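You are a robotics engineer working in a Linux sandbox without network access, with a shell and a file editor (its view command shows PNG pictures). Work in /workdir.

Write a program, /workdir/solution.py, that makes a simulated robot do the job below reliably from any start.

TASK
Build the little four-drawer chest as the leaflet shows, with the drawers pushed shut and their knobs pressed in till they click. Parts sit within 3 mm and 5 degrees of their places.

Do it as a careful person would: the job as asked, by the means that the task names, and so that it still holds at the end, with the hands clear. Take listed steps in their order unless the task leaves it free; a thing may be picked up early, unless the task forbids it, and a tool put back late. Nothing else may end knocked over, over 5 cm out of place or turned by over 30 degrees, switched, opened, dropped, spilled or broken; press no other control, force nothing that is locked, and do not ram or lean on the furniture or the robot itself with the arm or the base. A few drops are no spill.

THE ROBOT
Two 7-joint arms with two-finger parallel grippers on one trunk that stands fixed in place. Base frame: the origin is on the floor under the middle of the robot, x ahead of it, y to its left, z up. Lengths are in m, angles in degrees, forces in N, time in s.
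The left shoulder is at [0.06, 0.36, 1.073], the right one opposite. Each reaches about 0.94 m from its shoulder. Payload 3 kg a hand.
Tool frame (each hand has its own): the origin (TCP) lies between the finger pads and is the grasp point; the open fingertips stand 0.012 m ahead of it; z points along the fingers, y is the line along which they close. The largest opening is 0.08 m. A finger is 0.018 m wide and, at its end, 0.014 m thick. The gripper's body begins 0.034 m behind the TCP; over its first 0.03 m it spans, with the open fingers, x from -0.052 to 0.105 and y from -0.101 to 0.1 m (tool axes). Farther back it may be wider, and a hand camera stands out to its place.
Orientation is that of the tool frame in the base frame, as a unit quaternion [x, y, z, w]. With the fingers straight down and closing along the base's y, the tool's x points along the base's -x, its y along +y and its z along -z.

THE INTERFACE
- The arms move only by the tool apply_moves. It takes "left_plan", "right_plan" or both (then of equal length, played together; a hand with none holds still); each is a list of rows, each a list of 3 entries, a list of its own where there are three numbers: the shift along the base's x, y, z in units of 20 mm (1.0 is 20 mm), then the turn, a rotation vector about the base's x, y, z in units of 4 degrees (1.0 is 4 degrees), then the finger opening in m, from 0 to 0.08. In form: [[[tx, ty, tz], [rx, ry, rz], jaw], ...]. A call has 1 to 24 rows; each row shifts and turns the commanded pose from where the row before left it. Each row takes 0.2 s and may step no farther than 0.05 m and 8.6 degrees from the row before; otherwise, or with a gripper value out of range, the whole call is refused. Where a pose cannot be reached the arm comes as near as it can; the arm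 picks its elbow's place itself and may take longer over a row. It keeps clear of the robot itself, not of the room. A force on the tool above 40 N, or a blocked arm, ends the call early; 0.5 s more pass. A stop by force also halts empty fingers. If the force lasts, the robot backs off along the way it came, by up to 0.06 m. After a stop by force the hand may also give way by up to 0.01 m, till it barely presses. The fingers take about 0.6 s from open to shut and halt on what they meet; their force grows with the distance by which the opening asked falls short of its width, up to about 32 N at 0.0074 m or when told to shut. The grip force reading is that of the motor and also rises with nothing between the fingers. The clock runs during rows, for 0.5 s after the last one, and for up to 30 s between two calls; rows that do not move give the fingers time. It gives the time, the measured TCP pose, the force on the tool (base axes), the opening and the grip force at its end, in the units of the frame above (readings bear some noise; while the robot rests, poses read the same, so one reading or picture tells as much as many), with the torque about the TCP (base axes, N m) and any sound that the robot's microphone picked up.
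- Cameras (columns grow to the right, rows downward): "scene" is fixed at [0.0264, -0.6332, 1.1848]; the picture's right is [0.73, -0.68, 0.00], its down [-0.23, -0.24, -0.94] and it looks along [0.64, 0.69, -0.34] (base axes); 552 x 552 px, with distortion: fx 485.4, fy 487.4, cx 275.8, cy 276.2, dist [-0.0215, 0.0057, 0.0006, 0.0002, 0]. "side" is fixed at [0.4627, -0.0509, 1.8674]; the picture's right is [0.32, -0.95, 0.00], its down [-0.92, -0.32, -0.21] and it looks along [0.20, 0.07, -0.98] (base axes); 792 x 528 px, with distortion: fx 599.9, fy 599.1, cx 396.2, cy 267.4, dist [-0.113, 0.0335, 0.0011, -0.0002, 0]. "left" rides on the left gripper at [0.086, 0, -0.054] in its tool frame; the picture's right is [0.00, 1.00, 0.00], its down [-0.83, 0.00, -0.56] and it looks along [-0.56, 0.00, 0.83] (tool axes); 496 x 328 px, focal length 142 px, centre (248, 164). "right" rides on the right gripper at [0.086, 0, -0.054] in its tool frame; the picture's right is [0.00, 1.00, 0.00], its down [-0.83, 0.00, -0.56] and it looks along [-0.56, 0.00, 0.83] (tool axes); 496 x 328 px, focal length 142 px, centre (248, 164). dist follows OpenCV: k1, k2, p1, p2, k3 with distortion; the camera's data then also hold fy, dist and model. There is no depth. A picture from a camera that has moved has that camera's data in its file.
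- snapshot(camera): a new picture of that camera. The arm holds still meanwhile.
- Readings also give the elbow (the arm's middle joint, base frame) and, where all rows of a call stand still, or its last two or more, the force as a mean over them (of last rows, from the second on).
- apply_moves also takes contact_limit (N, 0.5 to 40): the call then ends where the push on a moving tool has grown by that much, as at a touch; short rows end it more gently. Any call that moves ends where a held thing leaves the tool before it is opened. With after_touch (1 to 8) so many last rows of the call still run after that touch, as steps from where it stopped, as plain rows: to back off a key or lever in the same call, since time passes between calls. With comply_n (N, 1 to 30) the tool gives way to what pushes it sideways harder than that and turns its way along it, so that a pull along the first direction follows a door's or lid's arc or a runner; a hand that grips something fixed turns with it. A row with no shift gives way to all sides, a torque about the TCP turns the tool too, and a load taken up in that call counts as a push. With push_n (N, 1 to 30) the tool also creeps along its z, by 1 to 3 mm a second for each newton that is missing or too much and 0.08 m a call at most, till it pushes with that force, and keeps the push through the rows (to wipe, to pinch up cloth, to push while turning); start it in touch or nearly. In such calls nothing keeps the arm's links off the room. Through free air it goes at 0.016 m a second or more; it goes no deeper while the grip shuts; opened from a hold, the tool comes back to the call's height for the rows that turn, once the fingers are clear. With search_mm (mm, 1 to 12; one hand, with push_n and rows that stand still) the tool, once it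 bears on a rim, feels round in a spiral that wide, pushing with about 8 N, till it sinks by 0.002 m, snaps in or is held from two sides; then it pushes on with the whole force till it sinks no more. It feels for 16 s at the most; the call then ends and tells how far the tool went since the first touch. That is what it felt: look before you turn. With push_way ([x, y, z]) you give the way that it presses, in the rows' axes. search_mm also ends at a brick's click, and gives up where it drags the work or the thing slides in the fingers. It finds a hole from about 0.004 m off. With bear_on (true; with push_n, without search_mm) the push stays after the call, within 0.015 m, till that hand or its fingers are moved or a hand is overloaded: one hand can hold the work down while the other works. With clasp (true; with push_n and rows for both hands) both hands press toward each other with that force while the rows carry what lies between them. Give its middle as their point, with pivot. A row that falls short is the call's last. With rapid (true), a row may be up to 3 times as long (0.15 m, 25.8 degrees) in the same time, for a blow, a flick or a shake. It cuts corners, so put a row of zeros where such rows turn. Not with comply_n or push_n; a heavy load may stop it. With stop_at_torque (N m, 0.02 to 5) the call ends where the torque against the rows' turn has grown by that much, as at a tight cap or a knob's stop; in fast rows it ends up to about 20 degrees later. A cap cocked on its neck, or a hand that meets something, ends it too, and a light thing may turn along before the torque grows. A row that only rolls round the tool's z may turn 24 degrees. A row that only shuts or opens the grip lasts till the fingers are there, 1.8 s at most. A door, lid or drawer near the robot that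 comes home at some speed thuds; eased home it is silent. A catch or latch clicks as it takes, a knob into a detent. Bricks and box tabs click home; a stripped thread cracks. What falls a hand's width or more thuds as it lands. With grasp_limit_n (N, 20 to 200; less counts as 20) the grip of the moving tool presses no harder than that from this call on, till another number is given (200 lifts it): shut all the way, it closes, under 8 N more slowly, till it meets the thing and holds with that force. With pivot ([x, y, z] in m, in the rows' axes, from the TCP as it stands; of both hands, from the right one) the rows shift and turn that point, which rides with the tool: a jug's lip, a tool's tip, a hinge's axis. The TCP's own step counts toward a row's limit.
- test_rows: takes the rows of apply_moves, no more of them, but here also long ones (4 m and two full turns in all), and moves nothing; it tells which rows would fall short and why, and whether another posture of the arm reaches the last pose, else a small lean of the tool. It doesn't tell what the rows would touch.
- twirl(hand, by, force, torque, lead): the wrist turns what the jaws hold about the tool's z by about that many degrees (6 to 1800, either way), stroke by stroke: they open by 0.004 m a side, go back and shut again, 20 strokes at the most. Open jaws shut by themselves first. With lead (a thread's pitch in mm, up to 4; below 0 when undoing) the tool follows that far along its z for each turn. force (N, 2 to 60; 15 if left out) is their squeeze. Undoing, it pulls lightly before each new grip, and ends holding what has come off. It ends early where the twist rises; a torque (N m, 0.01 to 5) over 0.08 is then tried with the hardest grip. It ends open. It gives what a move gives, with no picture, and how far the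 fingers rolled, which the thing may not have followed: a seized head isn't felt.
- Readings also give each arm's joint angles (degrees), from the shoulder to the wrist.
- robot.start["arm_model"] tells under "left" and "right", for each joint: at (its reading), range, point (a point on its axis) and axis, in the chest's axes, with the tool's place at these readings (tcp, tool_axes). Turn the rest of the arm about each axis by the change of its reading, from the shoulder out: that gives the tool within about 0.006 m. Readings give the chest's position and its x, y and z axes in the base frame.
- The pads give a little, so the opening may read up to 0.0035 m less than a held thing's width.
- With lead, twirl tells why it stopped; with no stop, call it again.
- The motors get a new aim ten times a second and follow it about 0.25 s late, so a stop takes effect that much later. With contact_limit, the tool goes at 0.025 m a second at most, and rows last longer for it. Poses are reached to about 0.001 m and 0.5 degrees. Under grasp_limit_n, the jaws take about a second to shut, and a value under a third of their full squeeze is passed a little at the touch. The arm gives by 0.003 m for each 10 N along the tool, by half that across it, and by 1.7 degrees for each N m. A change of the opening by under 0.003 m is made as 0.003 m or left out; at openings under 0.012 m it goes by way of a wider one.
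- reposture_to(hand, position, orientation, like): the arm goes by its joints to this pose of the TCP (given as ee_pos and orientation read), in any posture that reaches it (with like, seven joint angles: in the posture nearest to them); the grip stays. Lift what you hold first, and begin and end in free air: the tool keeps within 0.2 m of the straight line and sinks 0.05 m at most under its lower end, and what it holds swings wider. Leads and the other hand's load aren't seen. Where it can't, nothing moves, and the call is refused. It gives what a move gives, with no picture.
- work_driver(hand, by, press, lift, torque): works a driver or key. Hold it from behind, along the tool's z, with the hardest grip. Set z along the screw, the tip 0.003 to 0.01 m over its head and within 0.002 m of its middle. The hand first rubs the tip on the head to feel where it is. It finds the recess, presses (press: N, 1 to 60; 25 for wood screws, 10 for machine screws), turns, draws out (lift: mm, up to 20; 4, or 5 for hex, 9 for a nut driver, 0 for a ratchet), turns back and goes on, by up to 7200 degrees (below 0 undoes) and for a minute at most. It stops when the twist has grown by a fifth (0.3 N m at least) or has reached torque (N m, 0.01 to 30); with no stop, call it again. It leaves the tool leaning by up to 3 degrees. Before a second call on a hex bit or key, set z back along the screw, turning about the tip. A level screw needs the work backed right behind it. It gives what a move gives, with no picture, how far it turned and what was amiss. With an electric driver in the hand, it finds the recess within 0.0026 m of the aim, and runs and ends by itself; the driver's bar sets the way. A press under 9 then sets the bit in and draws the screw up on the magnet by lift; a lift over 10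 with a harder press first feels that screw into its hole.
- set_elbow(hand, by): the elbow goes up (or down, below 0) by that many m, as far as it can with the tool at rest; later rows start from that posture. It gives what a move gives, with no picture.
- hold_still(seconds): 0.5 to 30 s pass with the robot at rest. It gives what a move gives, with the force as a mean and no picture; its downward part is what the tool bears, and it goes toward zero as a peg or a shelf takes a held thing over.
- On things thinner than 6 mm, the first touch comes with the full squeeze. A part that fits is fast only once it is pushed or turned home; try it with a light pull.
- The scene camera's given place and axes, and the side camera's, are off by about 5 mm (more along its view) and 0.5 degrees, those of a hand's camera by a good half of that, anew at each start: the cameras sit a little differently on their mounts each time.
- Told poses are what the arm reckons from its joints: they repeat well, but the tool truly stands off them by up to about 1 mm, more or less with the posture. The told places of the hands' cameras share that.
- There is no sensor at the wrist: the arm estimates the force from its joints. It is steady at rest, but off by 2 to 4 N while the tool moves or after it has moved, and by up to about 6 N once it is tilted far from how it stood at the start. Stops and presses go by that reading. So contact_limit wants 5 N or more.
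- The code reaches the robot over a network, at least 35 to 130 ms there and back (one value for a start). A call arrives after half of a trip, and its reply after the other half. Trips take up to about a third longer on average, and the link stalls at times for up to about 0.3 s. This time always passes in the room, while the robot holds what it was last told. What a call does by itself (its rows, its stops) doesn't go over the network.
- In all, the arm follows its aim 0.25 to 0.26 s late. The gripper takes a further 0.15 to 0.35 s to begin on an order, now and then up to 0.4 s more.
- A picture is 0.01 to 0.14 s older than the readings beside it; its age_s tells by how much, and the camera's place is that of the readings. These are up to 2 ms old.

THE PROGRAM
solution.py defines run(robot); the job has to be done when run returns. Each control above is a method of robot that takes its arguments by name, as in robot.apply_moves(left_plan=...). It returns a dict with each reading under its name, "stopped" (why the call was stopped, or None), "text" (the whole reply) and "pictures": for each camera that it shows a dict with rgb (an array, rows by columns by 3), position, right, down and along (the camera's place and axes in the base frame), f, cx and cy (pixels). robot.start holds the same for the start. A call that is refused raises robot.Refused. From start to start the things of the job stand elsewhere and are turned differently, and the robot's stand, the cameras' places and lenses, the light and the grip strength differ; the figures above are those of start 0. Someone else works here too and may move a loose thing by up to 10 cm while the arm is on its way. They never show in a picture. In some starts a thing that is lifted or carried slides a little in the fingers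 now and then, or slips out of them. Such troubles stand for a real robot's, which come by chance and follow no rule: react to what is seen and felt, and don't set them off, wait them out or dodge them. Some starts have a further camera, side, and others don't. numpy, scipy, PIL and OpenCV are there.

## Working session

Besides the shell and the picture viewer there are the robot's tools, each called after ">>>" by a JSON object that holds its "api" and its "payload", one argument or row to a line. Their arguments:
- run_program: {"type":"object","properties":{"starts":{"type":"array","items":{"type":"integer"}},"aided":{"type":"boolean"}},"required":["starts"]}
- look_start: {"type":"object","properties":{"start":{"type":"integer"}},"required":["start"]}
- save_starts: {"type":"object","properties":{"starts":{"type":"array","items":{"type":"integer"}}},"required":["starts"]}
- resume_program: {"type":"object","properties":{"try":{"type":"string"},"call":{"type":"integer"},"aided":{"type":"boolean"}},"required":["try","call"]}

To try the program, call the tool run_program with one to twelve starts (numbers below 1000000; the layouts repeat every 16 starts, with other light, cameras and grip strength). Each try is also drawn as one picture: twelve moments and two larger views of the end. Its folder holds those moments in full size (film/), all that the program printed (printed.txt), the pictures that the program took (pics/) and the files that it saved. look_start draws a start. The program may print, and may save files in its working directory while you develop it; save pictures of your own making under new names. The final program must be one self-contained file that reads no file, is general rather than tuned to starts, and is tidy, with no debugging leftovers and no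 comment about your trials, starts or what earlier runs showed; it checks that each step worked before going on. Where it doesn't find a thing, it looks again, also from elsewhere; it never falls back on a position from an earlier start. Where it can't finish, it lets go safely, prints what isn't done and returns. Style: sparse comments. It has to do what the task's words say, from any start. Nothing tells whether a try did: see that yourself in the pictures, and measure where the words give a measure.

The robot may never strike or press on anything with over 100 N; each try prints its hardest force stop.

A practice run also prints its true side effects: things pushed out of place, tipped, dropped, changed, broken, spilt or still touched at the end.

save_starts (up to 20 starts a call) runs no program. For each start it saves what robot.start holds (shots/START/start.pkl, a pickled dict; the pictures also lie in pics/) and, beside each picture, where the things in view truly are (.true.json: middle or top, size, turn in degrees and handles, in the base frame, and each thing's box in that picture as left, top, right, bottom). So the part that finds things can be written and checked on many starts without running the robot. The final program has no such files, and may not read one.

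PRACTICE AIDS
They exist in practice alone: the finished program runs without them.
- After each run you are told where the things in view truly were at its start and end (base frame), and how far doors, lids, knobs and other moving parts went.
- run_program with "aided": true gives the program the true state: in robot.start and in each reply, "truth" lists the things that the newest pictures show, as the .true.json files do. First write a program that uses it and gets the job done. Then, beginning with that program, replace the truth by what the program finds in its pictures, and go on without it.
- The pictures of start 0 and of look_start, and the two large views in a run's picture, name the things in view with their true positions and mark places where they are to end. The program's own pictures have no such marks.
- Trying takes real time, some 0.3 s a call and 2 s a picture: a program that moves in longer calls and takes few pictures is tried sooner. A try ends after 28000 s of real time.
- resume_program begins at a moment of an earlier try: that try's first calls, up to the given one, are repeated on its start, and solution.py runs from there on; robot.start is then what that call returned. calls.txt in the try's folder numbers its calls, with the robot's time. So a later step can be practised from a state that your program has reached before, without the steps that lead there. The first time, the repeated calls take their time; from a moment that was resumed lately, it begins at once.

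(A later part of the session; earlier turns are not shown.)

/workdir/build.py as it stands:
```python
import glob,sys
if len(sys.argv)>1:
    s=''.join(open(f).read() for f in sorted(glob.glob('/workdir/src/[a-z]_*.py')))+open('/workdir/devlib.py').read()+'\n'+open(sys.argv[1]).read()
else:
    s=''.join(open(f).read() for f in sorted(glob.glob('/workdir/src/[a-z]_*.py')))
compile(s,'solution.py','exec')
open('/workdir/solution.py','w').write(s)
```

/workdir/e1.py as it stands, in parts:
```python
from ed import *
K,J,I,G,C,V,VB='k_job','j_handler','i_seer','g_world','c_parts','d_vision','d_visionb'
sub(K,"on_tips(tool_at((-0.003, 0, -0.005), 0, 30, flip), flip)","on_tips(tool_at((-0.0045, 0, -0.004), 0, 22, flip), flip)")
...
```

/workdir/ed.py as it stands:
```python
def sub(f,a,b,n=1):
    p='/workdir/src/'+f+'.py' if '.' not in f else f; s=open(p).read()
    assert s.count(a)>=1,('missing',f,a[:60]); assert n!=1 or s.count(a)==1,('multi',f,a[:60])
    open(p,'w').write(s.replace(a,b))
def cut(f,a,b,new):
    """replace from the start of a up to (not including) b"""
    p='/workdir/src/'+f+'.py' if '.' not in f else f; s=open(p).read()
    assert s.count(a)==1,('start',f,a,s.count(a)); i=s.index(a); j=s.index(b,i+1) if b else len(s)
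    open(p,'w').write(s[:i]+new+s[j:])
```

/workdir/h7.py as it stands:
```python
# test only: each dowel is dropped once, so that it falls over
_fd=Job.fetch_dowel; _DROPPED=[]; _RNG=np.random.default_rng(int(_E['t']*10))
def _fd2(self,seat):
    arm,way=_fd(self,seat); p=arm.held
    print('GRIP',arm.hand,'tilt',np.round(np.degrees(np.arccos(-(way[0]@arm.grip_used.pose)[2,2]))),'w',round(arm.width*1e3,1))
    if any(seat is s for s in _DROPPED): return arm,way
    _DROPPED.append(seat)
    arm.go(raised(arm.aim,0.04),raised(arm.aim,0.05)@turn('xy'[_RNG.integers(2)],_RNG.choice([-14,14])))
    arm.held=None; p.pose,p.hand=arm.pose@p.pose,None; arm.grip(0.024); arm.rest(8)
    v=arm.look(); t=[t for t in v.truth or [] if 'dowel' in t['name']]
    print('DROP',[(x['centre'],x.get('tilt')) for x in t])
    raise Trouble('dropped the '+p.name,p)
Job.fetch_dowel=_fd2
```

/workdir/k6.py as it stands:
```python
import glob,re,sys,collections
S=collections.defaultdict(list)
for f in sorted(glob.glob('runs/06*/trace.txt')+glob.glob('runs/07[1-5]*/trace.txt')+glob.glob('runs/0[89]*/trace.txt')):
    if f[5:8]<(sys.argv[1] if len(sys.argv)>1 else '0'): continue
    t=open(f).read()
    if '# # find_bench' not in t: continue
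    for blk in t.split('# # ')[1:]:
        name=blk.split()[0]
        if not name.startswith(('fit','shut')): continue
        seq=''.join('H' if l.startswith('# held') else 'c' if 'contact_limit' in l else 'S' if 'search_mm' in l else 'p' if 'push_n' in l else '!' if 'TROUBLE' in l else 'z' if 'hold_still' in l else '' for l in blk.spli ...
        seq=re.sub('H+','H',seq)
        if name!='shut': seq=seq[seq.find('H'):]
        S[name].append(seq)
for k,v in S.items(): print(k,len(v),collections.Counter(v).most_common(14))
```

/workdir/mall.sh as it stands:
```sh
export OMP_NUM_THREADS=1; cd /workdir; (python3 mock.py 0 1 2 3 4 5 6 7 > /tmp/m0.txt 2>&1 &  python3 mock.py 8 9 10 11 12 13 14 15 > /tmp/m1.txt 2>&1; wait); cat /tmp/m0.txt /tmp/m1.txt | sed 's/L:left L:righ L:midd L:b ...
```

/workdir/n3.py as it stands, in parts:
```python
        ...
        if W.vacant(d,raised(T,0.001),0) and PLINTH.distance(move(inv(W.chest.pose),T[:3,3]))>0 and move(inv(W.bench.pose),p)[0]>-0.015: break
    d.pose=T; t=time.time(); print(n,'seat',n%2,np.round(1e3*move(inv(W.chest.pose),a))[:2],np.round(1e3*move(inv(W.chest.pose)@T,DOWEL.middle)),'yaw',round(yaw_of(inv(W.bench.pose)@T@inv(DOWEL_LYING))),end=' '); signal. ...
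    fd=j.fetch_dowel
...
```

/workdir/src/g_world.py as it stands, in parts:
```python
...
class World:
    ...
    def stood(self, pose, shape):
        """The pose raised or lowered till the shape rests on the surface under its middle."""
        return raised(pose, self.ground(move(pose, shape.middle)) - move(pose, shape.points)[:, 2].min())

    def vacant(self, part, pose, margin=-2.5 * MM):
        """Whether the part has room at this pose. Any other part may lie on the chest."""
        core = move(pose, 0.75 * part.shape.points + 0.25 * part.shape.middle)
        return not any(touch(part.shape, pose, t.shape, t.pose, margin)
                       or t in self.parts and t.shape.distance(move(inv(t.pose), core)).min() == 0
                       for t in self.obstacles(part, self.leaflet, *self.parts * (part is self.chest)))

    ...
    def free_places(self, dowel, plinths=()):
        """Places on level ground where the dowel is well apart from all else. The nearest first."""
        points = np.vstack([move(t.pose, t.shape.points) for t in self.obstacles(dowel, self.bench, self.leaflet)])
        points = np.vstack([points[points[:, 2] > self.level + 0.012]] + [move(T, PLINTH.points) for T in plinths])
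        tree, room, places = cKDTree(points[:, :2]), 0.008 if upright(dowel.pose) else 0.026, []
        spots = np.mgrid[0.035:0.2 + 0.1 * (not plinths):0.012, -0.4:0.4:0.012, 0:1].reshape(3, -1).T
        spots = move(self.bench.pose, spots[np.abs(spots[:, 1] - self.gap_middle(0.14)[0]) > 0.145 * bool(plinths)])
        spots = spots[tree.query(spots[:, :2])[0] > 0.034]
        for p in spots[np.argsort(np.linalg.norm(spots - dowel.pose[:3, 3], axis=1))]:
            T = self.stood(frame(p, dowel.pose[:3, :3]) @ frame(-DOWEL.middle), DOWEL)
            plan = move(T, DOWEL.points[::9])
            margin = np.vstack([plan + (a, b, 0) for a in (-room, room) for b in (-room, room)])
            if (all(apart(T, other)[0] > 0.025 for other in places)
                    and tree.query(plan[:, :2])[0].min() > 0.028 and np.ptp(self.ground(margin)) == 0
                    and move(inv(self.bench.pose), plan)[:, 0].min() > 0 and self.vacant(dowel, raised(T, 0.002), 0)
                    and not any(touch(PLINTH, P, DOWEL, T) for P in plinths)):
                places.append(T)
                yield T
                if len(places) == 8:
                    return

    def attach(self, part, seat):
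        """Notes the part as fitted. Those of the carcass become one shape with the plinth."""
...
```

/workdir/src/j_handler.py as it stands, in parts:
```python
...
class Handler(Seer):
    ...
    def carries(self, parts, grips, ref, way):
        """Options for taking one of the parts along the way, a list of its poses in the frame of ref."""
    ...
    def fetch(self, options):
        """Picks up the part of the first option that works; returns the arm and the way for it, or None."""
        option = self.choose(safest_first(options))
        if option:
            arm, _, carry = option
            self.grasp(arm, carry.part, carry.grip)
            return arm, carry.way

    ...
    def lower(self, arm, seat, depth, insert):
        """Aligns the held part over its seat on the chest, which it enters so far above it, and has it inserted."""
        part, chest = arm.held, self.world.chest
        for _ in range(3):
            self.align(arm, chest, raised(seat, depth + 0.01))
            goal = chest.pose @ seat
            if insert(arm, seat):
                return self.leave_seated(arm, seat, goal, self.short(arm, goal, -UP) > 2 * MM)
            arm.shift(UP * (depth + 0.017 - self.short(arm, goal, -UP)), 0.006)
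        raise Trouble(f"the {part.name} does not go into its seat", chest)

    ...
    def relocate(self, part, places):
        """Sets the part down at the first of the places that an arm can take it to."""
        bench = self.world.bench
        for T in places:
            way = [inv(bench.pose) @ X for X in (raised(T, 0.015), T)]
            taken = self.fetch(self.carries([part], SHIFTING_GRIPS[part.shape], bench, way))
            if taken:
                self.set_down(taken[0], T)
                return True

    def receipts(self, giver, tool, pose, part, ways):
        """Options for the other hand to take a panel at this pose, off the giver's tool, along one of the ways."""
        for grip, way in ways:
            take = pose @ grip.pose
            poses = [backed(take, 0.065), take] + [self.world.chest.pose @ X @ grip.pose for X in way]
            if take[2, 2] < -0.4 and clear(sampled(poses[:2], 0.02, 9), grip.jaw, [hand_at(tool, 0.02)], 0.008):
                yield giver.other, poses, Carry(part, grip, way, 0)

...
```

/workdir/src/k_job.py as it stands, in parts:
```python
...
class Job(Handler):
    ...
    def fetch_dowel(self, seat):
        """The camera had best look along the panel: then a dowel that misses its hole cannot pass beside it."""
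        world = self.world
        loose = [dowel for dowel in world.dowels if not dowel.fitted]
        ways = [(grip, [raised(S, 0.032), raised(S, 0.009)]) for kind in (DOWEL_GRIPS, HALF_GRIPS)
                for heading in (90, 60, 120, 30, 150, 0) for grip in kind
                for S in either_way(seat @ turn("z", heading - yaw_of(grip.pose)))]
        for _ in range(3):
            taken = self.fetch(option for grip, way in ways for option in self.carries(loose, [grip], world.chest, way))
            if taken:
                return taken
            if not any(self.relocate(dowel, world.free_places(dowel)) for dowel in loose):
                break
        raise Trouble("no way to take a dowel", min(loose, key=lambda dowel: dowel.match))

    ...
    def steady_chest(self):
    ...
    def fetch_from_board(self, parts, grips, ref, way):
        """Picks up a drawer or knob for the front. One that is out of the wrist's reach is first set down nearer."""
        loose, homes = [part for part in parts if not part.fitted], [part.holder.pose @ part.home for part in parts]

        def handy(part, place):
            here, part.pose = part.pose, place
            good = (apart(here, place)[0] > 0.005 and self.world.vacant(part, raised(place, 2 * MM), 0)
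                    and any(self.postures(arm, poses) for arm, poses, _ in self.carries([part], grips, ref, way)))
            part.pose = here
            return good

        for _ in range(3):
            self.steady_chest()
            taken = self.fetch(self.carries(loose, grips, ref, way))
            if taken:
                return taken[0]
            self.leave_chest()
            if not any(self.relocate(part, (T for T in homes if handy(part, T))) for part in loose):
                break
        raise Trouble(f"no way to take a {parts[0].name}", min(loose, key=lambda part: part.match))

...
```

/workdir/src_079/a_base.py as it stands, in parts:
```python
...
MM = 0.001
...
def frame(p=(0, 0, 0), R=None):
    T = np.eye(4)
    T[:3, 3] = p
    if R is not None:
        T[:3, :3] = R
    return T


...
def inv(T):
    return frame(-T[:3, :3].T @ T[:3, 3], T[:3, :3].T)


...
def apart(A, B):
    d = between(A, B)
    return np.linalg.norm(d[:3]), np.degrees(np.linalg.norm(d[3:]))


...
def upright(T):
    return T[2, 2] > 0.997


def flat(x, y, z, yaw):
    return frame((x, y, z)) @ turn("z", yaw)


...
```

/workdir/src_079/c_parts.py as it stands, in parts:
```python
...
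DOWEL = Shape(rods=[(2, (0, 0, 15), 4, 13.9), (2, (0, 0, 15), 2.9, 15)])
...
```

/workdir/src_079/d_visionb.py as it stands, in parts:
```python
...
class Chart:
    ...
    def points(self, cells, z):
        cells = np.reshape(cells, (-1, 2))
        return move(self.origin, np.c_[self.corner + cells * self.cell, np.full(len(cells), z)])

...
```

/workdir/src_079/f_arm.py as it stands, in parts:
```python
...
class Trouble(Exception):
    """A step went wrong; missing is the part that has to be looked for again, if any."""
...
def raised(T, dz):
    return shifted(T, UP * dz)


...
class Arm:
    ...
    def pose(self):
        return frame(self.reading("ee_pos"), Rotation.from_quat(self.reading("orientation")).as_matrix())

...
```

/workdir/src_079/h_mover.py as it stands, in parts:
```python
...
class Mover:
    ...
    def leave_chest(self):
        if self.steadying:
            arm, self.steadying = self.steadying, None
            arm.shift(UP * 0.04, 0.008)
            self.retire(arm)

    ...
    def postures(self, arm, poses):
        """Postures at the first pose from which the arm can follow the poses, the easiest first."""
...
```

```bash
cd /workdir && export OMP_NUM_THREADS=1 && cat > /tmp/e.py <<'EOF'
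import sys; sys.path.insert(0,'/workdir')
from ed import *
sub('g_world','''                yield T
                if len(places) == 8:
                    return
''','''                yield T
''')
sub('j_handler','''        for T in places:
            way = [inv(bench.pose)''','''        for T in itertools.islice(places, 8):
            way = [inv(bench.pose)''')
sub('j_handler','''    def receipts(self''','''    def handy(self, part, places, options):
        """Those of the places where the part has room and could be taken by one of its options."""
        for place in places:
            here, part.pose = part.pose, place
            good = (apart(here, place)[0] > 0.005 and self.world.vacant(part, raised(place, 2 * MM), 0)
                    and any(self.postures(arm, poses) for arm, poses, _ in options([part])))
            part.pose = here
            if good:
                yield place

    def receipts(self''')
cut('k_job','''        for _ in range(3):
            taken = self.fetch(option for grip, way in ways for option in self.carries(loose''','''        raise Trouble("no way to take a dowel"''','''
        def options(dowels):
            return (option for grip, way in ways for option in self.carries(dowels, [grip], world.chest, way))

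        for _ in range(3):
            taken = self.fetch(options(loose))
            if taken:
                return taken
            if not any(self.relocate(dowel, self.handy(dowel, world.free_places(dowel), options)) for dowel in loose):
                break
''')
cut('k_job','''
        def handy(part, place):''','''        raise Trouble(f"no way to take a {parts''','''        options = functools.partial(self.carries, grips=grips, ref=ref, way=way)
        for _ in range(3):
            self.steady_chest()
            taken = self.fetch(options(loose))
            if taken:
                return taken[0]
            self.leave_chest()
            if not any(self.relocate(part, self.handy(part, homes, options)) for part in loose):
                break
''')
EOF
python3 /tmp/e.py; sed -i 's/signal.alarm(60)/signal.alarm(100)/' n3.py
(timeout 280 python3 n3.py 0 2 3 > /tmp/a.txt 2>&1 &  timeout 280 python3 n3.py 4 14 16 > /tmp/b.txt 2>&1; wait); cat /tmp/a.txt /tmp/b.txt | cut -c1-200
```

```text
0 seat 0 [-119.  -37.] [-121.  -49.   13.] yaw -21 L:dowe* down L:dowe tilt 90 [0.7 0.7] ok 4s
2 seat 0 [205.  20.] [185.   4.  13.] yaw 41 L:dowe* down L:dowe tilt 75 [ 0.8 -0.5] ok 21s
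3 seat 1 [181. -88.] [169. -57.  13.] yaw -12 L:dowe* down R:dowe* tilt 90 [-1.  -0.3] ok 5s
4 seat 0 [-118.   72.] [-109.   77.   13.] yaw -22 TROUBLE no way to take a dowel 15s
14 seat 0 [181. -88.] [164. -96.   4.] yaw 9 TROUBLE no way to take a dowel 20s
16 seat 0 [-119.  -37.] [-122.    5.   13.] yaw -86 L:dowe* down L:dowe tilt 75 [0.8 0.5] ok 5s
```

```bash
cd /workdir && export OMP_NUM_THREADS=1 && cat > /tmp/e.py <<'EOF'
import sys; sys.path.insert(0,'/workdir')
from ed import *
sub('g_world','''        tree, room, places = cKDTree(points[:, :2]), 0.008 if upright(dowel.pose) else 0.026, []
''','''        tree, places = cKDTree(points[:, :2]), []
        room, yaws = (0.008, [0]) if upright(dowel.pose) else (0.026, [0, 55, -55])
''')
sub('g_world','''        for p in spots[np.argsort(np.linalg.norm(spots - dowel.pose[:3, 3], axis=1))]:
            T = self.stood(frame(p, dowel.pose[:3, :3]) @ frame(-DOWEL.middle), DOWEL)
''','''        for p, yaw in itertools.product(spots[np.argsort(np.linalg.norm(spots - dowel.pose[:3, 3], axis=1))], yaws):
            T = self.stood(flat(*p, yaw) @ frame(R=dowel.pose[:3, :3]) @ frame(-DOWEL.middle), DOWEL)
''')
sub('g_world','all(apart(T, other)[0] > 0.025 for other in places)','all(np.any(np.greater(apart(T, other), (0.025, 1))) for other in places)')
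EOF
python3 /tmp/e.py
(timeout 280 python3 n3.py 0 2 3 > /tmp/a.txt 2>&1 &  timeout 280 python3 n3.py 4 14 16 > /tmp/b.txt 2>&1; wait); cat /tmp/a.txt /tmp/b.txt | cut -c1-200
cat >> x0.py <<'EOF'
import signal
def _alarm(*a): raise RuntimeError('watchdog')
_call1=Arm.call
def _watched(self,*a,**k):
    try: signal.signal(signal.SIGVTALRM,_alarm); signal.setitimer(signal.ITIMER_VIRTUAL,150)
    except ValueError: pass
    return _call1(self,*a,**k)
Arm.call=_watched
EOF
python3 xr.py 075_start95 8 h7.py 9
```

```text
0 seat 0 [-119.  -37.] [-121.  -49.   13.] yaw -21 L:dowe* down L:dowe tilt 90 [0.7 0.7] ok 5s
2 seat 0 [205.  20.] [185.   4.  13.] yaw 41 R:dowe* down R:dowe tilt 62 [0.4 0.8] ok 10s
3 seat 1 [181. -88.] [169. -57.  13.] yaw -12 R:dowe* down R:dowe* tilt 90 [-0.7  0.7] ok 7s
4 seat 0 [-118.   72.] [-109.   77.   13.] yaw -22 TROUBLE no way to take a dowel 47s
14 seat 0 [181. -88.] [164. -96.   4.] yaw 9 L:dowe* down TROUBLE TIMEOUT 100s
16 seat 0 [-119.  -37.] [-122.    5.   13.] yaw -86 L:dowe* down L:dowe tilt 75 [0.8 0.5] ok 6s
075_start95 call 261 fit_dowel
```

>>> {"api": "resume_program", "payload": {
  "try": "075_start95",
  "call": 261,
  "aided": true
}}

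```text
start 95: the program ran to its end; ended at 689 s after 261 calls; force stops 0; side effects: none; picture: runs/081_start95/film.png
truly, at the start (base frame, m): chest plinth middle [0.837, -0.005, 0.751], turned -89.0 degrees; left side panel middle [0.674, 0.374, 0.801], turned -91.0 degrees; right side panel middle [0.672, 0.25, 0.801], turned -91.0 degrees; middle panel middle [0.67, 0.312, 0.801], turned -91.0 degrees; back panel middle [0.682, 0.172, 0.797], turned -1.0 degrees; dowel middle [0.685, -0.006, 0.755], turned -61.0 degrees; dowel middle [0.683, 0.049, 0.755], turned 57.0 degrees; chest top middle [0.835, 0.314, 0.768], turned -91.0 degrees; small drawer middle [0.805, -0.172, 0.771], turned -83.0 degrees; small drawer middle [0.814, -0.244, 0.771], turned -83.0 degrees; small drawer middle [0.823, -0.317, 0.771], turned -83.0 degrees; small drawer middle [0.832, -0.389, 0.771], turned -83.0 degrees; drawer knob middle [0.681, -0.187, 0.758], turned -83.0 degrees; drawer knob middle [0.69, -0.259, 0.758], turned -83.0 degrees; drawer knob middle [0.698, -0.331, 0.758], turned -83.0 degrees; drawer knob middle [0.707, -0.404, 0.758], turned -83.0 degrees
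truly, at the end (base frame, m): chest plinth middle [0.727, 0.023, 0.751], turned -90.0 degrees; left side panel middle [0.73, 0.088, 0.806], turned -89.0 degrees; right side panel middle [0.73, -0.041, 0.806], turned -90.0 degrees; middle panel middle [0.724, 0.024, 0.806], turned -90.0 degrees; back panel middle [0.774, 0.024, 0.81], turned -90.0 degrees; dowel middle [0.727, -0.043, 0.859], turned 11.0 degrees; dowel middle [0.727, 0.091, 0.859], turned -123.0 degrees; chest top middle [0.835, 0.314, 0.768], turned -91.0 degrees; small drawer middle [0.805, -0.172, 0.771], turned -83.0 degrees; small drawer middle [0.814, -0.244, 0.771], turned -83.0 degrees; small drawer middle [0.823, -0.317, 0.771], turned -83.0 degrees; small drawer middle [0.832, -0.389, 0.771], turned -83.0 degrees; drawer knob middle [0.681, -0.187, 0.758], turned -83.0 degrees; drawer knob middle [0.69, -0.259, 0.758], turned -83.0 degrees; drawer knob middle [0.698, -0.331, 0.758], turned -83.0 degrees; drawer knob middle [0.707, -0.404, 0.758], turned -83.0 degrees
GRIP right tilt 0.0 w 7.9
DROP [([0.726, -0.195, 0.753], 90), ([0.628, -0.245, 0.755], 0)]
trouble: dropped the dowel
GRIP left tilt 20.0 w 7.7
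dow445 GRIP right tilt 62.0 w 6.6
DROP [([0.679, -0.122, 0.744], 90), ([0.726, 0.092, 0.859], 0)]
trouble: dropped the dowel
GRIP right tilt 90.0 w 6.6
solution.py:2536: UserWarning: Gimbal lock detected. Setting third angle to zero since it is not possible to uniquely determine all angles.
  return _call1(self,*a,**k)
dow689
```

```bash
cd /workdir && export OMP_NUM_THREADS=1; grep -c leant runs/081*/trace.txt; python3 tv.py 081 630 690 | cut -c1-170 | tail -32; python3 build.py; awk 'length>120' solution.py; sh mall.sh 2>&1 | cut -c1-60,200-330
```

```text
0
#H v43 dowel m0.73 off [-0.1 0.2 0] r[-0] T[0.2 -0.2 -0.3]
#S v43 plinth m0.97 [726.4 26.5 741.2] r[-89.9] T[-0.4 -1.5 -1.2]
632.1 r n2 {cl: 6} [720.3 -48.3 887.8] r[-48.1 90 0] F[0.5 0.5 1.4] w066 
633.4 r n3 {cl: 6} [720 -48 883.5] r[-114 89.9 -66] F[0.2 1 0.4] w066 TOUCH3
634.6 r n3 {p: 12} [720.1 -46.9 882.9] r[-11.6 89.3 36.6] F[-4.4 -0.4 13] w066 
651.4 r n3 {p: 9, S: 3} [719.7 -47.3 875.2] r[-75.8 89.2 -30.4] F[-1.1 0.9 6.5] w066 went[-0.0004, -0.0004, -0.0079]
661.6 r n1 [726.6 -40.2 919.2] r[179.9 0.1 -67.6] F[0.3 -0.1 -0.7] w000 
663.7 r n7 {cl: 6} [727.3 -40.6 892.3] r[179.9 0.1 -67.6] F[-1.2 -0.7 0.6] w000 TOUCH7
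665.3 r n5 {p: 12} [727.8 -39.6 891.7] r[-179.8 0.1 -67.6] F[-4.7 -0.4 13] w000 
667.4 r n8 {p: 30, bear_on: True} [727.9 -37.9 891] r[-179.5 0.1 -67.6] F[-8.4 -0.9 29.4] w000 
674.0 r hold_ n0 {seconds: 6} [728 -38.1 889.6] r[-179.5 0.1 -67.6] F[-8.6 -1.4 28.8] w000 
680.6 r hold_ n0 {seconds: 6} [728.5 -38.2 886.4] r[-179.5 0.1 -67.6] F[-7.2 -0.2 28.3] w000 
687.1 r hold_ n0 {seconds: 6} [729 -38.4 886.3] r[-179.4 0.1 -67.6] F[-5.4 -0.1 28] w000 
#S v44 plinth m0.83 [726.1 25.1 740.9] r[-89.6] T[0.9 -2.1 -0.9]
== 0 stroke(39) PANELS L:dowe L:dowe L:top H R:draw R:draw R
== 1 station(100 8 20) 7.5s R:dowe* down stroke(27) R:left RR:draw down hold(-65 45 t30) R:draw* R:knob R:knob down hold(-65 45 t30) R:knob** R:knob down hold(-65 45 t30) R:knob R:knob down h
== 2 R:dowe down R:dowe down stroke(38) L:left* L:righ L:mid
== 3 R:dowe down stroke(36) stroke(13) PANELS L:dowe L:dowe 
== 4 R:dowe down stroke(46) PANELS R:dowe L:dowe L:top H R:d
== 5 L:dowe down L:dowe down stroke(51) PANELS L:dowe L:dowe
== 6 stroke(12) PANELS L:dowe L:dowe L:top H R:draw* R:draw 
== 7 L:dowe down stroke(11) PANELS L:dowe L:dowe L:top H R:d
== 8 L:dowe down R:dowe down stroke(11) stroke(8) PANELS L:d
== 9 R:dowe down stroke(20) stroke(12) PANELS L:dowe L:dowe 
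== 10 L:dowe down stroke(24) PANELS L:dowe L:dowe down L:dow
== 11 L:dowe down stroke(21) stroke(13) L:left* L:righ L:mid
== 12 L:dowe down stroke(19) L:left L:righ L:midd R:back L:d839 real 23
== 13 L:dowe down R:dowe down stroke(33) PANELS L:dowe R:dow
== 14 R:dowe down R:dowe down stroke(10) PANELS L:dowe R:dow
== 15 R:dowe down R:dowe down stroke(12) stroke(5) PANELS R:
```

```bash
cd /workdir && cat mall.sh; grep -c "sim " /tmp/m[ab12].txt 2>/dev/null; grep -il "trouble\|Traceback" /tmp/m*.txt; cp -r src src_082; python3 build.py && cp solution.py solution_082.py.txt; python3 build.py x0.py
```

```text
export OMP_NUM_THREADS=1; cd /workdir; (python3 mock.py 0 1 2 3 4 5 6 7 > /tmp/m0.txt 2>&1 &  python3 mock.py 8 9 10 11 12 13 14 15 > /tmp/m1.txt 2>&1; wait); cat /tmp/m0.txt /tmp/m1.txt | sed 's/L:left L:righ L:midd L:back/PANELS/; s/R:knob R:knob R:knob R:knob/KNOBS/; s/ station([0-9 ]*) 0.[0-9]s//; s/hold(-*0 42 t0)/H/g' | cut -c1-400 | head -60
8
/tmp/mall.txt
```

```bash
cd /workdir && ls -la /tmp/mall.txt /tmp/m0.txt /tmp/m1.txt; grep -c "sim " /tmp/m0.txt /tmp/m1.txt; grep -ci "trouble\|Traceback\|short" /tmp/m0.txt /tmp/m1.txt
```

```text
-rw-r--r-- 1 agent agent 2050 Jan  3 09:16 /tmp/m0.txt
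-rw-r--r-- 1 agent agent 2028 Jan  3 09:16 /tmp/m1.txt
-rw-r--r-- 1 agent agent 3831 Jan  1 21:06 /tmp/mall.txt
/tmp/m0.txt:8
/tmp/m1.txt:8
/tmp/m0.txt:0
/tmp/m1.txt:0
```

>>> {"api": "run_program", "payload": {
  "starts": [102,103,104,105,106,107,108,109],
  "aided": true
}}

```text
start 102: the program ran to its end; ended at 832 s after 628 calls; force stops 0; side effects: none; picture: runs/082_start102/film.png
truly, at the start (base frame, m): chest plinth middle [0.777, 0.035, 0.751], turned -88.0 degrees; left side panel middle [0.638, 0.412, 0.801], turned -90.0 degrees; right side panel middle [0.638, 0.288, 0.801], turned -90.0 degrees; middle panel middle [0.635, 0.35, 0.801], turned -90.0 degrees; back panel middle [0.65, 0.21, 0.797], turned 0.0 degrees; dowel middle [0.822, 0.157, 0.755], turned 92.0 degrees; dowel middle [0.741, 0.236, 0.764], turned -79.0 degrees; chest top middle [0.824, 0.368, 0.768], turned -4.0 degrees; small drawer middle [0.777, -0.12, 0.771], turned -88.0 degrees; small drawer middle [0.779, -0.193, 0.771], turned -88.0 degrees; small drawer middle [0.781, -0.266, 0.771], turned -88.0 degrees; small drawer middle [0.783, -0.339, 0.771], turned -88.0 degrees; drawer knob middle [0.651, -0.123, 0.758], turned -88.0 degrees; drawer knob middle [0.653, -0.196, 0.758], turned -88.0 degrees; drawer knob middle [0.655, -0.269, 0.758], turned -88.0 degrees; drawer knob middle [0.657, -0.342, 0.758], turned -88.0 degrees
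truly, at the end (base frame, m): chest plinth middle [0.684, 0.056, 0.751], turned -90.0 degrees; left side panel middle [0.687, 0.12, 0.806], turned -90.0 degrees; right side panel middle [0.686, -0.008, 0.806], turned -90.0 degrees; middle panel middle [0.681, 0.056, 0.806], turned -90.0 degrees; back panel middle [0.731, 0.056, 0.81], turned -90.0 degrees; dowel middle [0.684, -0.011, 0.859], turned 2.0 degrees; dowel middle [0.684, 0.123, 0.859], turned -169.0 degrees; chest top middle [0.683, 0.056, 0.877], turned 90.0 degrees; small drawer middle [0.681, 0.022, 0.835], turned -90.0 degrees; small drawer middle [0.681, 0.09, 0.784], turned -90.0 degrees; small drawer middle [0.681, 0.022, 0.784], turned -90.0 degrees; small drawer middle [0.681, 0.09, 0.835], turned -90.0 degrees; drawer knob middle [0.629, 0.09, 0.784], turned -90.0 degrees; drawer knob middle [0.628, 0.022, 0.784], turned -90.0 degrees; drawer knob middle [0.628, 0.022, 0.835], turned -90.0 degrees; drawer knob middle [0.629, 0.09, 0.835], turned -90.0 degrees
_be14 ey63 g_p113 pan149 pan183 pan217 bac257 dow311 dow378 top405 dra451 459 dra493 501 dra542 549 dra637 644 kno669 kno695 kno728 kno813

start 103: the program ran to its end; ended at 989 s after 699 calls; force stops 0; side effects: none; picture: runs/082_start103/film.png
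truly, at the start (base frame, m): chest plinth middle [0.825, 0.044, 0.751], turned -88.0 degrees; left side panel middle [0.68, 0.422, 0.801], turned -90.0 degrees; right side panel middle [0.68, 0.298, 0.801], turned -90.0 degrees; middle panel middle [0.677, 0.36, 0.801], turned -90.0 degrees; back panel middle [0.692, 0.22, 0.797], turned 0.0 degrees; dowel middle [0.774, 0.16, 0.755], turned 43.0 degrees; dowel middle [0.686, 0.199, 0.764], turned -132.0 degrees; chest top middle [0.872, 0.327, 0.768], turned 174.0 degrees; small drawer middle [0.832, -0.121, 0.771], turned -90.0 degrees; small drawer middle [0.832, -0.194, 0.771], turned -90.0 degrees; small drawer middle [0.832, -0.267, 0.771], turned -90.0 degrees; small drawer middle [0.832, -0.34, 0.771], turned -90.0 degrees; drawer knob middle [0.706, -0.12, 0.758], turned -90.0 degrees; drawer knob middle [0.706, -0.193, 0.758], turned -90.0 degrees; drawer knob middle [0.706, -0.266, 0.758], turned -90.0 degrees; drawer knob middle [0.706, -0.339, 0.758], turned -90.0 degrees
truly, at the end (base frame, m): chest plinth middle [0.734, 0.068, 0.751], turned -90.0 degrees; left side panel middle [0.736, 0.133, 0.806], turned -90.0 degrees; right side panel middle [0.737, 0.004, 0.806], turned -89.0 degrees; middle panel middle [0.73, 0.068, 0.806], turned -89.0 degrees; back panel middle [0.781, 0.069, 0.81], turned -89.0 degrees; dowel middle [0.732, 0.135, 0.859], turned -145.0 degrees; dowel middle [0.734, 0.001, 0.859], turned -161.0 degrees; chest top middle [0.733, 0.068, 0.877], turned -89.0 degrees; small drawer middle [0.732, 0.035, 0.835], turned -89.0 degrees; small drawer middle [0.731, 0.102, 0.784], turned -89.0 degrees; small drawer middle [0.731, 0.035, 0.784], turned -90.0 degrees; small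 drawer middle [0.73, 0.102, 0.835], turned -89.0 degrees; drawer knob middle [0.679, 0.101, 0.784], turned -89.0 degrees; drawer knob middle [0.679, 0.034, 0.784], turned -90.0 degrees; drawer knob middle [0.679, 0.035, 0.835], turned -89.0 degrees; drawer knob middle [0.678, 0.101, 0.835], turned -89.0 degrees
_be15 ey67 g_p169 pan210 pan245 pan282 bac323 dow387 dow492 top520 dra579 586 dra622 630 dra665 673 trouble: the drawer slipped out of the fingers
dra843 851 kno879 kno904 kno934 kno969

start 104: the program ran to its end; ended at 1207 s after 874 calls; force stops 0; side effects: none; picture: runs/082_start104/film.png
truly, at the start (base frame, m): chest plinth middle [0.821, 0.041, 0.751], turned -98.0 degrees; left side panel middle [0.666, 0.411, 0.801], turned -87.0 degrees; right side panel middle [0.673, 0.287, 0.801], turned -87.0 degrees; middle panel middle [0.666, 0.349, 0.801], turned -87.0 degrees; back panel middle [0.689, 0.21, 0.797], turned 3.0 degrees; dowel middle [0.771, 0.176, 0.764], turned -115.0 degrees; dowel middle [0.691, 0.069, 0.755], turned -103.0 degrees; chest top middle [0.843, 0.35, 0.768], turned -11.0 degrees; small drawer middle [0.818, -0.12, 0.771], turned -89.0 degrees; small drawer middle [0.819, -0.193, 0.771], turned -89.0 degrees; small drawer middle [0.82, -0.266, 0.771], turned -89.0 degrees; small drawer middle [0.821, -0.339, 0.771], turned -89.0 degrees; drawer knob middle [0.692, -0.121, 0.758], turned -89.0 degrees; drawer knob middle [0.693, -0.194, 0.758], turned -89.0 degrees; drawer knob middle [0.694, -0.267, 0.758], turned -89.0 degrees; drawer knob middle [0.695, -0.34, 0.758], turned -89.0 degrees
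truly, at the end (base frame, m): chest plinth middle [0.733, 0.062, 0.751], turned -91.0 degrees; left side panel middle [0.738, 0.126, 0.806], turned -91.0 degrees; right side panel middle [0.734, -0.003, 0.806], turned -91.0 degrees; middle panel middle [0.73, 0.062, 0.806], turned -91.0 degrees; back panel middle [0.78, 0.061, 0.81], turned -91.0 degrees; dowel middle [0.732, -0.005, 0.859], turned 4.0 degrees; dowel middle [0.735, 0.129, 0.859], turned -102.0 degrees; chest top middle [0.733, 0.062, 0.877], turned 88.0 degrees; small drawer middle [0.73, 0.028, 0.835], turned -91.0 degrees; small drawer middle [0.732, 0.096, 0.784], turned -92.0 degrees; small drawer middle [0.73, 0.028, 0.784], turned -91.0 degrees; small drawer middle [0.732, 0.096, 0.835], turned -91.0 degrees; drawer knob middle [0.679, 0.097, 0.784], turned -92.0 degrees; drawer knob middle [0.677, 0.029, 0.784], turned -91.0 degrees; drawer knob middle [0.677, 0.029, 0.835], turned -91.0 degrees; drawer knob middle [0.679, 0.097, 0.835], turned -91.0 degrees
_be16 ey67 trouble: the dowel slipped out of the fingers
g_p338 pan380 pan416 pan451 bac494 dow589 dow717 trouble: the top is not in its seat
top826 dra873 881 dra916 923 dra959 967 dra1060 1067 kno1092 kno1123 kno1151 kno1187

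start 105: the program ran to its end; ended at 1074 s after 808 calls; force stops 0; side effects: none; picture: runs/082_start105/film.png
truly, at the start (base frame, m): chest plinth middle [0.828, 0.005, 0.751], turned 176.0 degrees; left side panel middle [0.695, 0.41, 0.801], turned -91.0 degrees; right side panel middle [0.693, 0.286, 0.801], turned -91.0 degrees; middle panel middle [0.691, 0.348, 0.801], turned -91.0 degrees; back panel middle [0.704, 0.208, 0.797], turned -1.0 degrees; dowel middle [0.79, 0.194, 0.764], turned 100.0 degrees; dowel middle [0.697, 0.024, 0.755], turned 153.0 degrees; chest top middle [0.864, 0.335, 0.768], turned -64.0 degrees; small drawer middle [0.832, -0.121, 0.771], turned -90.0 degrees; small drawer middle [0.832, -0.194, 0.771], turned -90.0 degrees; small drawer middle [0.832, -0.267, 0.771], turned -90.0 degrees; small drawer middle [0.832, -0.34, 0.771], turned -90.0 degrees; drawer knob middle [0.706, -0.12, 0.758], turned -90.0 degrees; drawer knob middle [0.706, -0.193, 0.758], turned -90.0 degrees; drawer knob middle [0.706, -0.266, 0.758], turned -90.0 degrees; drawer knob middle [0.706, -0.339, 0.758], turned -90.0 degrees
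truly, at the end (base frame, m): chest plinth middle [0.73, 0.065, 0.751], turned -90.0 degrees; left side panel middle [0.732, 0.129, 0.806], turned -90.0 degrees; right side panel middle [0.733, 0.0, 0.806], turned -90.0 degrees; middle panel middle [0.726, 0.066, 0.806], turned -90.0 degrees; back panel middle [0.777, 0.066, 0.81], turned -90.0 degrees; dowel middle [0.73, -0.003, 0.859], turned 101.0 degrees; dowel middle [0.73, 0.132, 0.859], turned -152.0 degrees; chest top middle [0.73, 0.064, 0.877], turned -90.0 degrees; small drawer middle [0.728, 0.032, 0.835], turned -90.0 degrees; small drawer middle [0.727, 0.099, 0.784], turned -90.0 degrees; small drawer middle [0.727, 0.032, 0.784], turned -90.0 degrees; small drawer middle [0.727, 0.099, 0.835], turned -90.0 degrees; drawer knob middle [0.674, 0.099, 0.784], turned -90.0 degrees; drawer knob middle [0.674, 0.032, 0.784], turned -90.0 degrees; drawer knob middle [0.675, 0.032, 0.835], turned -90.0 degrees; drawer knob middle [0.674, 0.099, 0.835], turned -90.0 degrees
_be16 ey68 trouble: the dowel slipped out of the fingers
g_p315 pan364 pan400 pan436 bac475 dow556 dow657 top697 dra745 753 dra788 796 dra834 842 dra931 939 kno966 kno990 kno1018 kno1054

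start 106: the program ran to its end; ended at 854 s after 657 calls; force stops 0; side effects: none; picture: runs/082_start106/film.png
truly, at the start (base frame, m): chest plinth middle [0.716, 0.089, 0.751], turned -8.0 degrees; left side panel middle [0.638, 0.462, 0.801], turned -90.0 degrees; right side panel middle [0.638, 0.338, 0.801], turned -90.0 degrees; middle panel middle [0.635, 0.4, 0.801], turned -90.0 degrees; back panel middle [0.65, 0.26, 0.797], turned 0.0 degrees; dowel middle [0.628, 0.207, 0.755], turned 138.0 degrees; dowel middle [0.733, 0.267, 0.764], turned 92.0 degrees; chest top middle [0.823, 0.345, 0.768], turned -179.0 degrees; small drawer middle [0.782, -0.071, 0.771], turned -90.0 degrees; small drawer middle [0.782, -0.144, 0.771], turned -90.0 degrees; small drawer middle [0.782, -0.217, 0.771], turned -90.0 degrees; small drawer middle [0.782, -0.29, 0.771], turned -90.0 degrees; drawer knob middle [0.656, -0.07, 0.758], turned -90.0 degrees; drawer knob middle [0.656, -0.143, 0.758], turned -90.0 degrees; drawer knob middle [0.656, -0.216, 0.758], turned -90.0 degrees; drawer knob middle [0.656, -0.289, 0.758], turned -90.0 degrees
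truly, at the end (base frame, m): chest plinth middle [0.682, 0.113, 0.751], turned -89.0 degrees; left side panel middle [0.684, 0.177, 0.806], turned -89.0 degrees; right side panel middle [0.686, 0.049, 0.806], turned -89.0 degrees; middle panel middle [0.679, 0.114, 0.806], turned -89.0 degrees; back panel middle [0.729, 0.114, 0.81], turned -89.0 degrees; dowel middle [0.683, 0.045, 0.859], turned 35.0 degrees; chest top middle [0.682, 0.113, 0.877], turned 91.0 degrees; small drawer middle [0.68, 0.08, 0.835], turned -89.0 degrees; small drawer middle [0.678, 0.147, 0.784], turned -89.0 degrees; small drawer middle [0.68, 0.079, 0.784], turned -89.0 degrees; small drawer middle [0.679, 0.147, 0.835], turned -89.0 degrees; drawer knob middle [0.626, 0.146, 0.784], turned -89.0 degrees; drawer knob middle [0.627, 0.078, 0.784], turned -89.0 degrees; drawer knob middle [0.628, 0.079, 0.835], turned -89.0 degrees; drawer knob middle [0.627, 0.146, 0.835], turned -89.0 degrees
_be15 ey65 g_p164 pan204 pan238 pan274 bac313 dow368 dow430 top460 dra512 521 dra557 564 dra599 606 dra698 708 kno740 kno764 kno792 kno834

start 107: the program ran to its end; ended at 878 s after 636 calls; force stops 0; side effects: none; picture: runs/082_start107/film.png
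truly, at the start (base frame, m): chest plinth middle [0.853, 0.009, 0.751], turned 9.0 degrees; left side panel middle [0.673, 0.409, 0.801], turned -88.0 degrees; right side panel middle [0.678, 0.285, 0.801], turned -88.0 degrees; middle panel middle [0.673, 0.347, 0.801], turned -88.0 degrees; back panel middle [0.693, 0.207, 0.797], turned 2.0 degrees; dowel middle [0.721, 0.098, 0.755], turned 50.0 degrees; dowel middle [0.648, 0.226, 0.764], turned 96.0 degrees; chest top middle [0.851, 0.328, 0.768], turned 109.0 degrees; small drawer middle [0.832, -0.121, 0.771], turned -90.0 degrees; small drawer middle [0.832, -0.194, 0.771], turned -90.0 degrees; small drawer middle [0.832, -0.267, 0.771], turned -90.0 degrees; small drawer middle [0.832, -0.34, 0.771], turned -90.0 degrees; drawer knob middle [0.706, -0.12, 0.758], turned -90.0 degrees; drawer knob middle [0.706, -0.193, 0.758], turned -90.0 degrees; drawer knob middle [0.706, -0.266, 0.758], turned -90.0 degrees; drawer knob middle [0.706, -0.339, 0.758], turned -90.0 degrees
truly, at the end (base frame, m): chest plinth middle [0.732, 0.062, 0.751], turned -89.0 degrees; left side panel middle [0.734, 0.126, 0.806], turned -89.0 degrees; right side panel middle [0.736, -0.002, 0.806], turned -89.0 degrees; middle panel middle [0.729, 0.062, 0.806], turned -89.0 degrees; back panel middle [0.779, 0.063, 0.81], turned -89.0 degrees; dowel middle [0.731, 0.129, 0.859], turned -122.0 degrees; dowel middle [0.733, -0.006, 0.859], turned -33.0 degrees; chest top middle [0.731, 0.062, 0.877], turned -89.0 degrees; small drawer middle [0.73, 0.028, 0.835], turned -89.0 degrees; small drawer middle [0.729, 0.095, 0.784], turned -89.0 degrees; small drawer middle [0.73, 0.028, 0.784], turned -89.0 degrees; small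 drawer middle [0.729, 0.096, 0.835], turned -89.0 degrees; drawer knob middle [0.677, 0.095, 0.784], turned -89.0 degrees; drawer knob middle [0.678, 0.027, 0.784], turned -89.0 degrees; drawer knob middle [0.678, 0.027, 0.835], turned -89.0 degrees; drawer knob middle [0.676, 0.095, 0.835], turned -89.0 degrees
_be16 ey71 g_p184 pan223 pan260 pan298 bac341 dow389 dow436 top469 dra530 538 dra576 584 dra623 631 dra725 733 kno762 kno792 kno823 kno858

start 108: the program ran to its end; ended at 1180 s after 867 calls; force stops 0; side effects: none; picture: runs/082_start108/film.png
truly, at the start (base frame, m): chest plinth middle [0.754, -0.084, 0.751], turned -177.0 degrees; left side panel middle [0.638, 0.312, 0.801], turned -90.0 degrees; right side panel middle [0.638, 0.188, 0.801], turned -90.0 degrees; middle panel middle [0.635, 0.25, 0.801], turned -90.0 degrees; back panel middle [0.65, 0.11, 0.797], turned 0.0 degrees; dowel middle [0.838, 0.051, 0.755], turned -35.0 degrees; chest top middle [0.83, 0.247, 0.768], turned 11.0 degrees; small drawer middle [0.782, -0.221, 0.771], turned -90.0 degrees; small drawer middle [0.782, -0.294, 0.771], turned -90.0 degrees; small drawer middle [0.782, -0.367, 0.771], turned -90.0 degrees; small drawer middle [0.782, -0.44, 0.771], turned -90.0 degrees; drawer knob middle [0.656, -0.22, 0.758], turned -90.0 degrees; drawer knob middle [0.656, -0.293, 0.758], turned -90.0 degrees; drawer knob middle [0.656, -0.366, 0.758], turned -90.0 degrees; drawer knob middle [0.656, -0.439, 0.758], turned -90.0 degrees; panel rack middle [0.72, 0.215, 0.758], turned -90.0 degrees
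truly, at the end (base frame, m): chest plinth middle [0.683, -0.043, 0.751], turned -92.0 degrees; left side panel middle [0.688, 0.021, 0.806], turned -92.0 degrees; right side panel middle [0.683, -0.107, 0.806], turned -92.0 degrees; middle panel middle [0.679, -0.042, 0.806], turned -92.0 degrees; back panel middle [0.73, -0.044, 0.81], turned -92.0 degrees; dowel middle [0.685, 0.024, 0.859], turned 145.0 degrees; chest top middle [0.682, -0.043, 0.877], turned -92.0 degrees; small drawer middle [0.681, -0.009, 0.835], turned -92.0 degrees; small drawer middle [0.682, -0.009, 0.784], turned -92.0 degrees; small drawer middle [0.679, -0.076, 0.784], turned -92.0 degrees; small drawer middle [0.679, -0.076, 0.835], turned -92.0 degrees; drawer knob middle [0.629, -0.007, 0.784], turned -92.0 degrees; drawer knob middle [0.627, -0.074, 0.784], turned -92.0 degrees; drawer knob middle [0.629, -0.007, 0.835], turned -92.0 degrees; drawer knob middle [0.627, -0.074, 0.835], turned -92.0 degrees; net curtain middle [0.451, 0.528, 1.41], its own corners [[0.343, 0.54, 0.91], [0.541, 0.535, 0.904], [0.563, 0.529, 1.905], [0.36, 0.528, 1.912]], 1% lying open
truly, parts that move: sample box right back ear turns from 90 (shut) to 0 (open) degrees: 0 at the start, 0 to 0 on the way, 0 at the end; sample box right side turns from 90 (shut) to 0 (open) degrees: 0 at the start, 0 to 0 on the way, 0 at the end
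_be14 ey63 g_p164 pan200 pan235 pan274 bac314 dow365 dow444 trouble: the top slipped out of the fingers
top507 dra555 564 dra607 616 dra707 716 dra820 828 kno853 kno881 kno1020 kno1162

start 109: the program ran to its end; ended at 892 s after 644 calls; force stops 0; side effects: none; picture: runs/082_start109/film.png
truly, at the start (base frame, m): chest plinth middle [0.859, 0.053, 0.751], turned -10.0 degrees; left side panel middle [0.687, 0.418, 0.801], turned -90.0 degrees; right side panel middle [0.688, 0.294, 0.801], turned -90.0 degrees; middle panel middle [0.684, 0.356, 0.801], turned -90.0 degrees; back panel middle [0.7, 0.216, 0.797], turned 0.0 degrees; dowel middle [0.698, 0.045, 0.755], turned 180.0 degrees; dowel middle [0.694, 0.076, 0.755], turned -47.0 degrees; chest top middle [0.849, 0.362, 0.768], turned -90.0 degrees; small drawer middle [0.833, -0.12, 0.771], turned -91.0 degrees; small drawer middle [0.832, -0.193, 0.771], turned -91.0 degrees; small drawer middle [0.831, -0.266, 0.771], turned -91.0 degrees; small drawer middle [0.83, -0.339, 0.771], turned -91.0 degrees; drawer knob middle [0.708, -0.117, 0.758], turned -91.0 degrees; drawer knob middle [0.707, -0.19, 0.758], turned -91.0 degrees; drawer knob middle [0.706, -0.263, 0.758], turned -91.0 degrees; drawer knob middle [0.705, -0.336, 0.758], turned -91.0 degrees
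truly, at the end (base frame, m): chest plinth middle [0.733, 0.068, 0.751], turned -90.0 degrees; left side panel middle [0.736, 0.132, 0.806], turned -90.0 degrees; right side panel middle [0.737, 0.004, 0.806], turned -90.0 degrees; middle panel middle [0.73, 0.068, 0.806], turned -90.0 degrees; back panel middle [0.781, 0.068, 0.81], turned -90.0 degrees; dowel middle [0.733, 0.135, 0.859], turned 0.0 degrees; dowel middle [0.733, 0.0, 0.859], turned -56.0 degrees; chest top middle [0.733, 0.068, 0.877], turned -90.0 degrees; small drawer middle [0.731, 0.035, 0.835], turned -90.0 degrees; small drawer middle [0.731, 0.102, 0.784], turned -90.0 degrees; small drawer middle [0.731, 0.034, 0.784], turned -90.0 degrees; small drawer middle [0.73, 0.102, 0.835], turned -90.0 degrees; drawer knob middle [0.678, 0.102, 0.784], turned -90.0 degrees; drawer knob middle [0.679, 0.034, 0.784], turned -90.0 degrees; drawer knob middle [0.678, 0.035, 0.835], turned -90.0 degrees; drawer knob middle [0.678, 0.101, 0.835], turned -90.0 degrees
_be17 ey71 g_p206 pan243 pan277 pan314 bac354 dow417 dow469 top513 dra562 569 dra606 614 dra650 659 dra751 759 kno786 kno816 kno843 kno872
```

```bash
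cd /workdir; grep -c leant runs/082*/trace.txt | tr '\n' ' '; python3 k6.py 082 | cut -c1-260 | head -50
```

```text
runs/082_start102/trace.txt:0 runs/082_start103/trace.txt:0 runs/082_start104/trace.txt:0 runs/082_start105/trace.txt:0 runs/082_start106/trace.txt:0 runs/082_start107/trace.txt:0 runs/082_start108/trace.txt:0 runs/082_start109/trace.txt:0 fit_panel 24 [('Hcppp', 24)]
fit_back 8 [('Hcccp', 8)]
fit_dowel 16 [('Hccpcpp', 4), ('HccpScpp', 3), ('HccpScp', 2), ('HccHccpcpp', 2), ('Hcccp', 2), ('HccHccpScpp', 1), ('HccHccpcp', 1), ('Hccpcp', 1)]
fit_top 8 [('Hccp', 5), ('Hcccpcpp!cHccpccpccp', 1), ('Hccpcpcp', 1), ('Hccpccpccp', 1)]
fit_drawer 32 [('Hccc', 23), ('HccpcHccc', 7), ('Hccpc!cpcHccc', 1), ('HccpcHccpccpccpccpccc', 1)]
shut 32 [('c', 32)]
fit_knob 32 [('Hcc', 18), ('HccS', 6), ('HcS', 3), ('Hccp', 2), ('HccpcHcc', 1), ('HccpcHccpcHcc', 1), ('HccpcHccpcHccS', 1)]
```

```bash
cd /workdir && python3 tv.py 082_start104 735 830 | cut -c1-170 | head -70
```

```text
#H v96 top m0.74 off [-0.6 -0.2 -0.3] r[-0.2 0.3 -0.1] T[0.5 0.2 -0.8]
#H v97 top m0.74 off [-0.7 -0.2 -0.3] r[-0.2 0.3 -0.1] T[0.4 0.1 0.3]
745.5 l n2 {cl: 6} [728.1 63.2 910.1] r[-179.8 -0.3 -91.1] F[-0.5 -0.2 1.2] w139 
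746.9 l n5 {cl: 6} [728.2 62.3 902.6] r[-179.7 0.2 -91.1] F[0.2 -1.4 -0.9] w139 TOUCH4
748.1 l n4 {cl: 12} [728.2 62.1 902.5] r[-179.6 0.1 -91] F[0.2 -0.4 1.7] w139 TOUCH3
749.3 l n3 {p: 12} [728.1 62.5 902.5] r[-179.7 0 -91] F[-0.7 -1.4 8.6] w139 
756.7 l n1 [728.7 63.3 947] r[179.7 -0.2 -91] F[-1.1 -0.6 -1.5] w000 
758.9 l n9 {cl: 6} [728.4 62.9 918.9] r[179.7 -0.2 -91] F[-1.3 -0.4 0.9] w000 TOUCH8
760.5 l n5 {p: 12} [728.4 62.4 918.6] r[-180 -0.2 -91] F[-3.1 0.2 12.2] w000 
762.6 l n8 {p: 30, bear_on: True} [729.6 61.1 917.9] r[-179.5 0.2 -91.1] F[-4.7 0.1 29.1] w000 
769.2 l hold_ n0 {seconds: 6} [729.7 61.2 917.8] r[-179.5 0.2 -91.1] F[-4.5 0 29] w000 
# TROUBLE the top is not in its seat
#S v101 top m0.71 [729.4 61.7 859.4] r[-1.3 -0.4 -91.4] T[0.2 0.1 -1.4]
#S v102 top m0.59 [729.3 62 859.7] r[-1.3 -0.4 -91.4] T[0.3 -0.1 -1.7]
800.0 l n6 {cl: 6} [730.5 61.8 892.9] r[-178.5 0.6 88.5] F[-0.8 0 2] w400 
#H v103 top m0.57 off [-0.6 -0.1 -0.6] r[-0.1 0.1 -0] T[0.5 -0.2 -0.9]
#H v104 top m0.68 off [-0.8 -0.1 -1.5] r[-0 1.2 -0] T[0.1 0.3 -0.5]
#H v105 top m0.53 off [-0.6 -0.1 -0.8] r[-0 0.1 -0] T[0.1 0.1 -0.9]
#H v106 top m0.54 off [-0.6 -0 -1.1] r[-0 0.2 -0.1] T[0.3 0.6 -0.6]
810.1 l n2 {cl: 6} [727.9 63.2 910.4] r[179.6 0.2 88.5] F[-1.6 -0.3 -0.2] w139 
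811.1 l n5 {cl: 6} [727.7 63.2 908.9] r[179.6 0.4 88.5] F[0.6 -0.7 0.6] w139 TOUCH2
812.3 l n3 {p: 9} [727.9 62.8 908.6] r[179.3 0.3 88.7] F[0.6 -0.3 6.7] w139 
813.3 l n1 [727.7 63 914.4] r[179.8 0.1 88.7] F[-0.4 0.1 -2.9] w139 
814.1 l n1 {cl: 6} [727.4 64.3 911.3] r[179.8 -0 88.7] F[-0.1 -0.4 -1.4] w139 
815.2 l n5 {cl: 6} [727.8 63.7 909.1] r[179.8 0.2 88.5] F[0 -0.1 1.1] w139 TOUCH3
816.4 l n3 {p: 9} [727.7 64.1 909.1] r[179.7 0.3 88.6] F[-2 0 6.1] w139 
817.1 l n1 [727.3 64.4 914.2] r[179.8 0.4 88.5] F[0.1 -0.4 -3.3] w139 
817.9 l n1 {cl: 6} [728 61.9 912] r[179.8 0.4 88.5] F[0.6 1.3 -0.2] w139 
819.8 l n5 {cl: 6} [728.6 62.5 893.3] r[179.6 0.4 88.5] F[1.1 -0.2 -0.8] w139 TOUCH5
820.9 l n3 {p: 12} [729 61.7 893.1] r[179.8 0.4 88.5] F[-2.2 0.5 10.7] w139 
#S v107 plinth m0.80 [729 62 739.6] r[-91.4] T[-1 1 0.4]
# # fit_drawer
```

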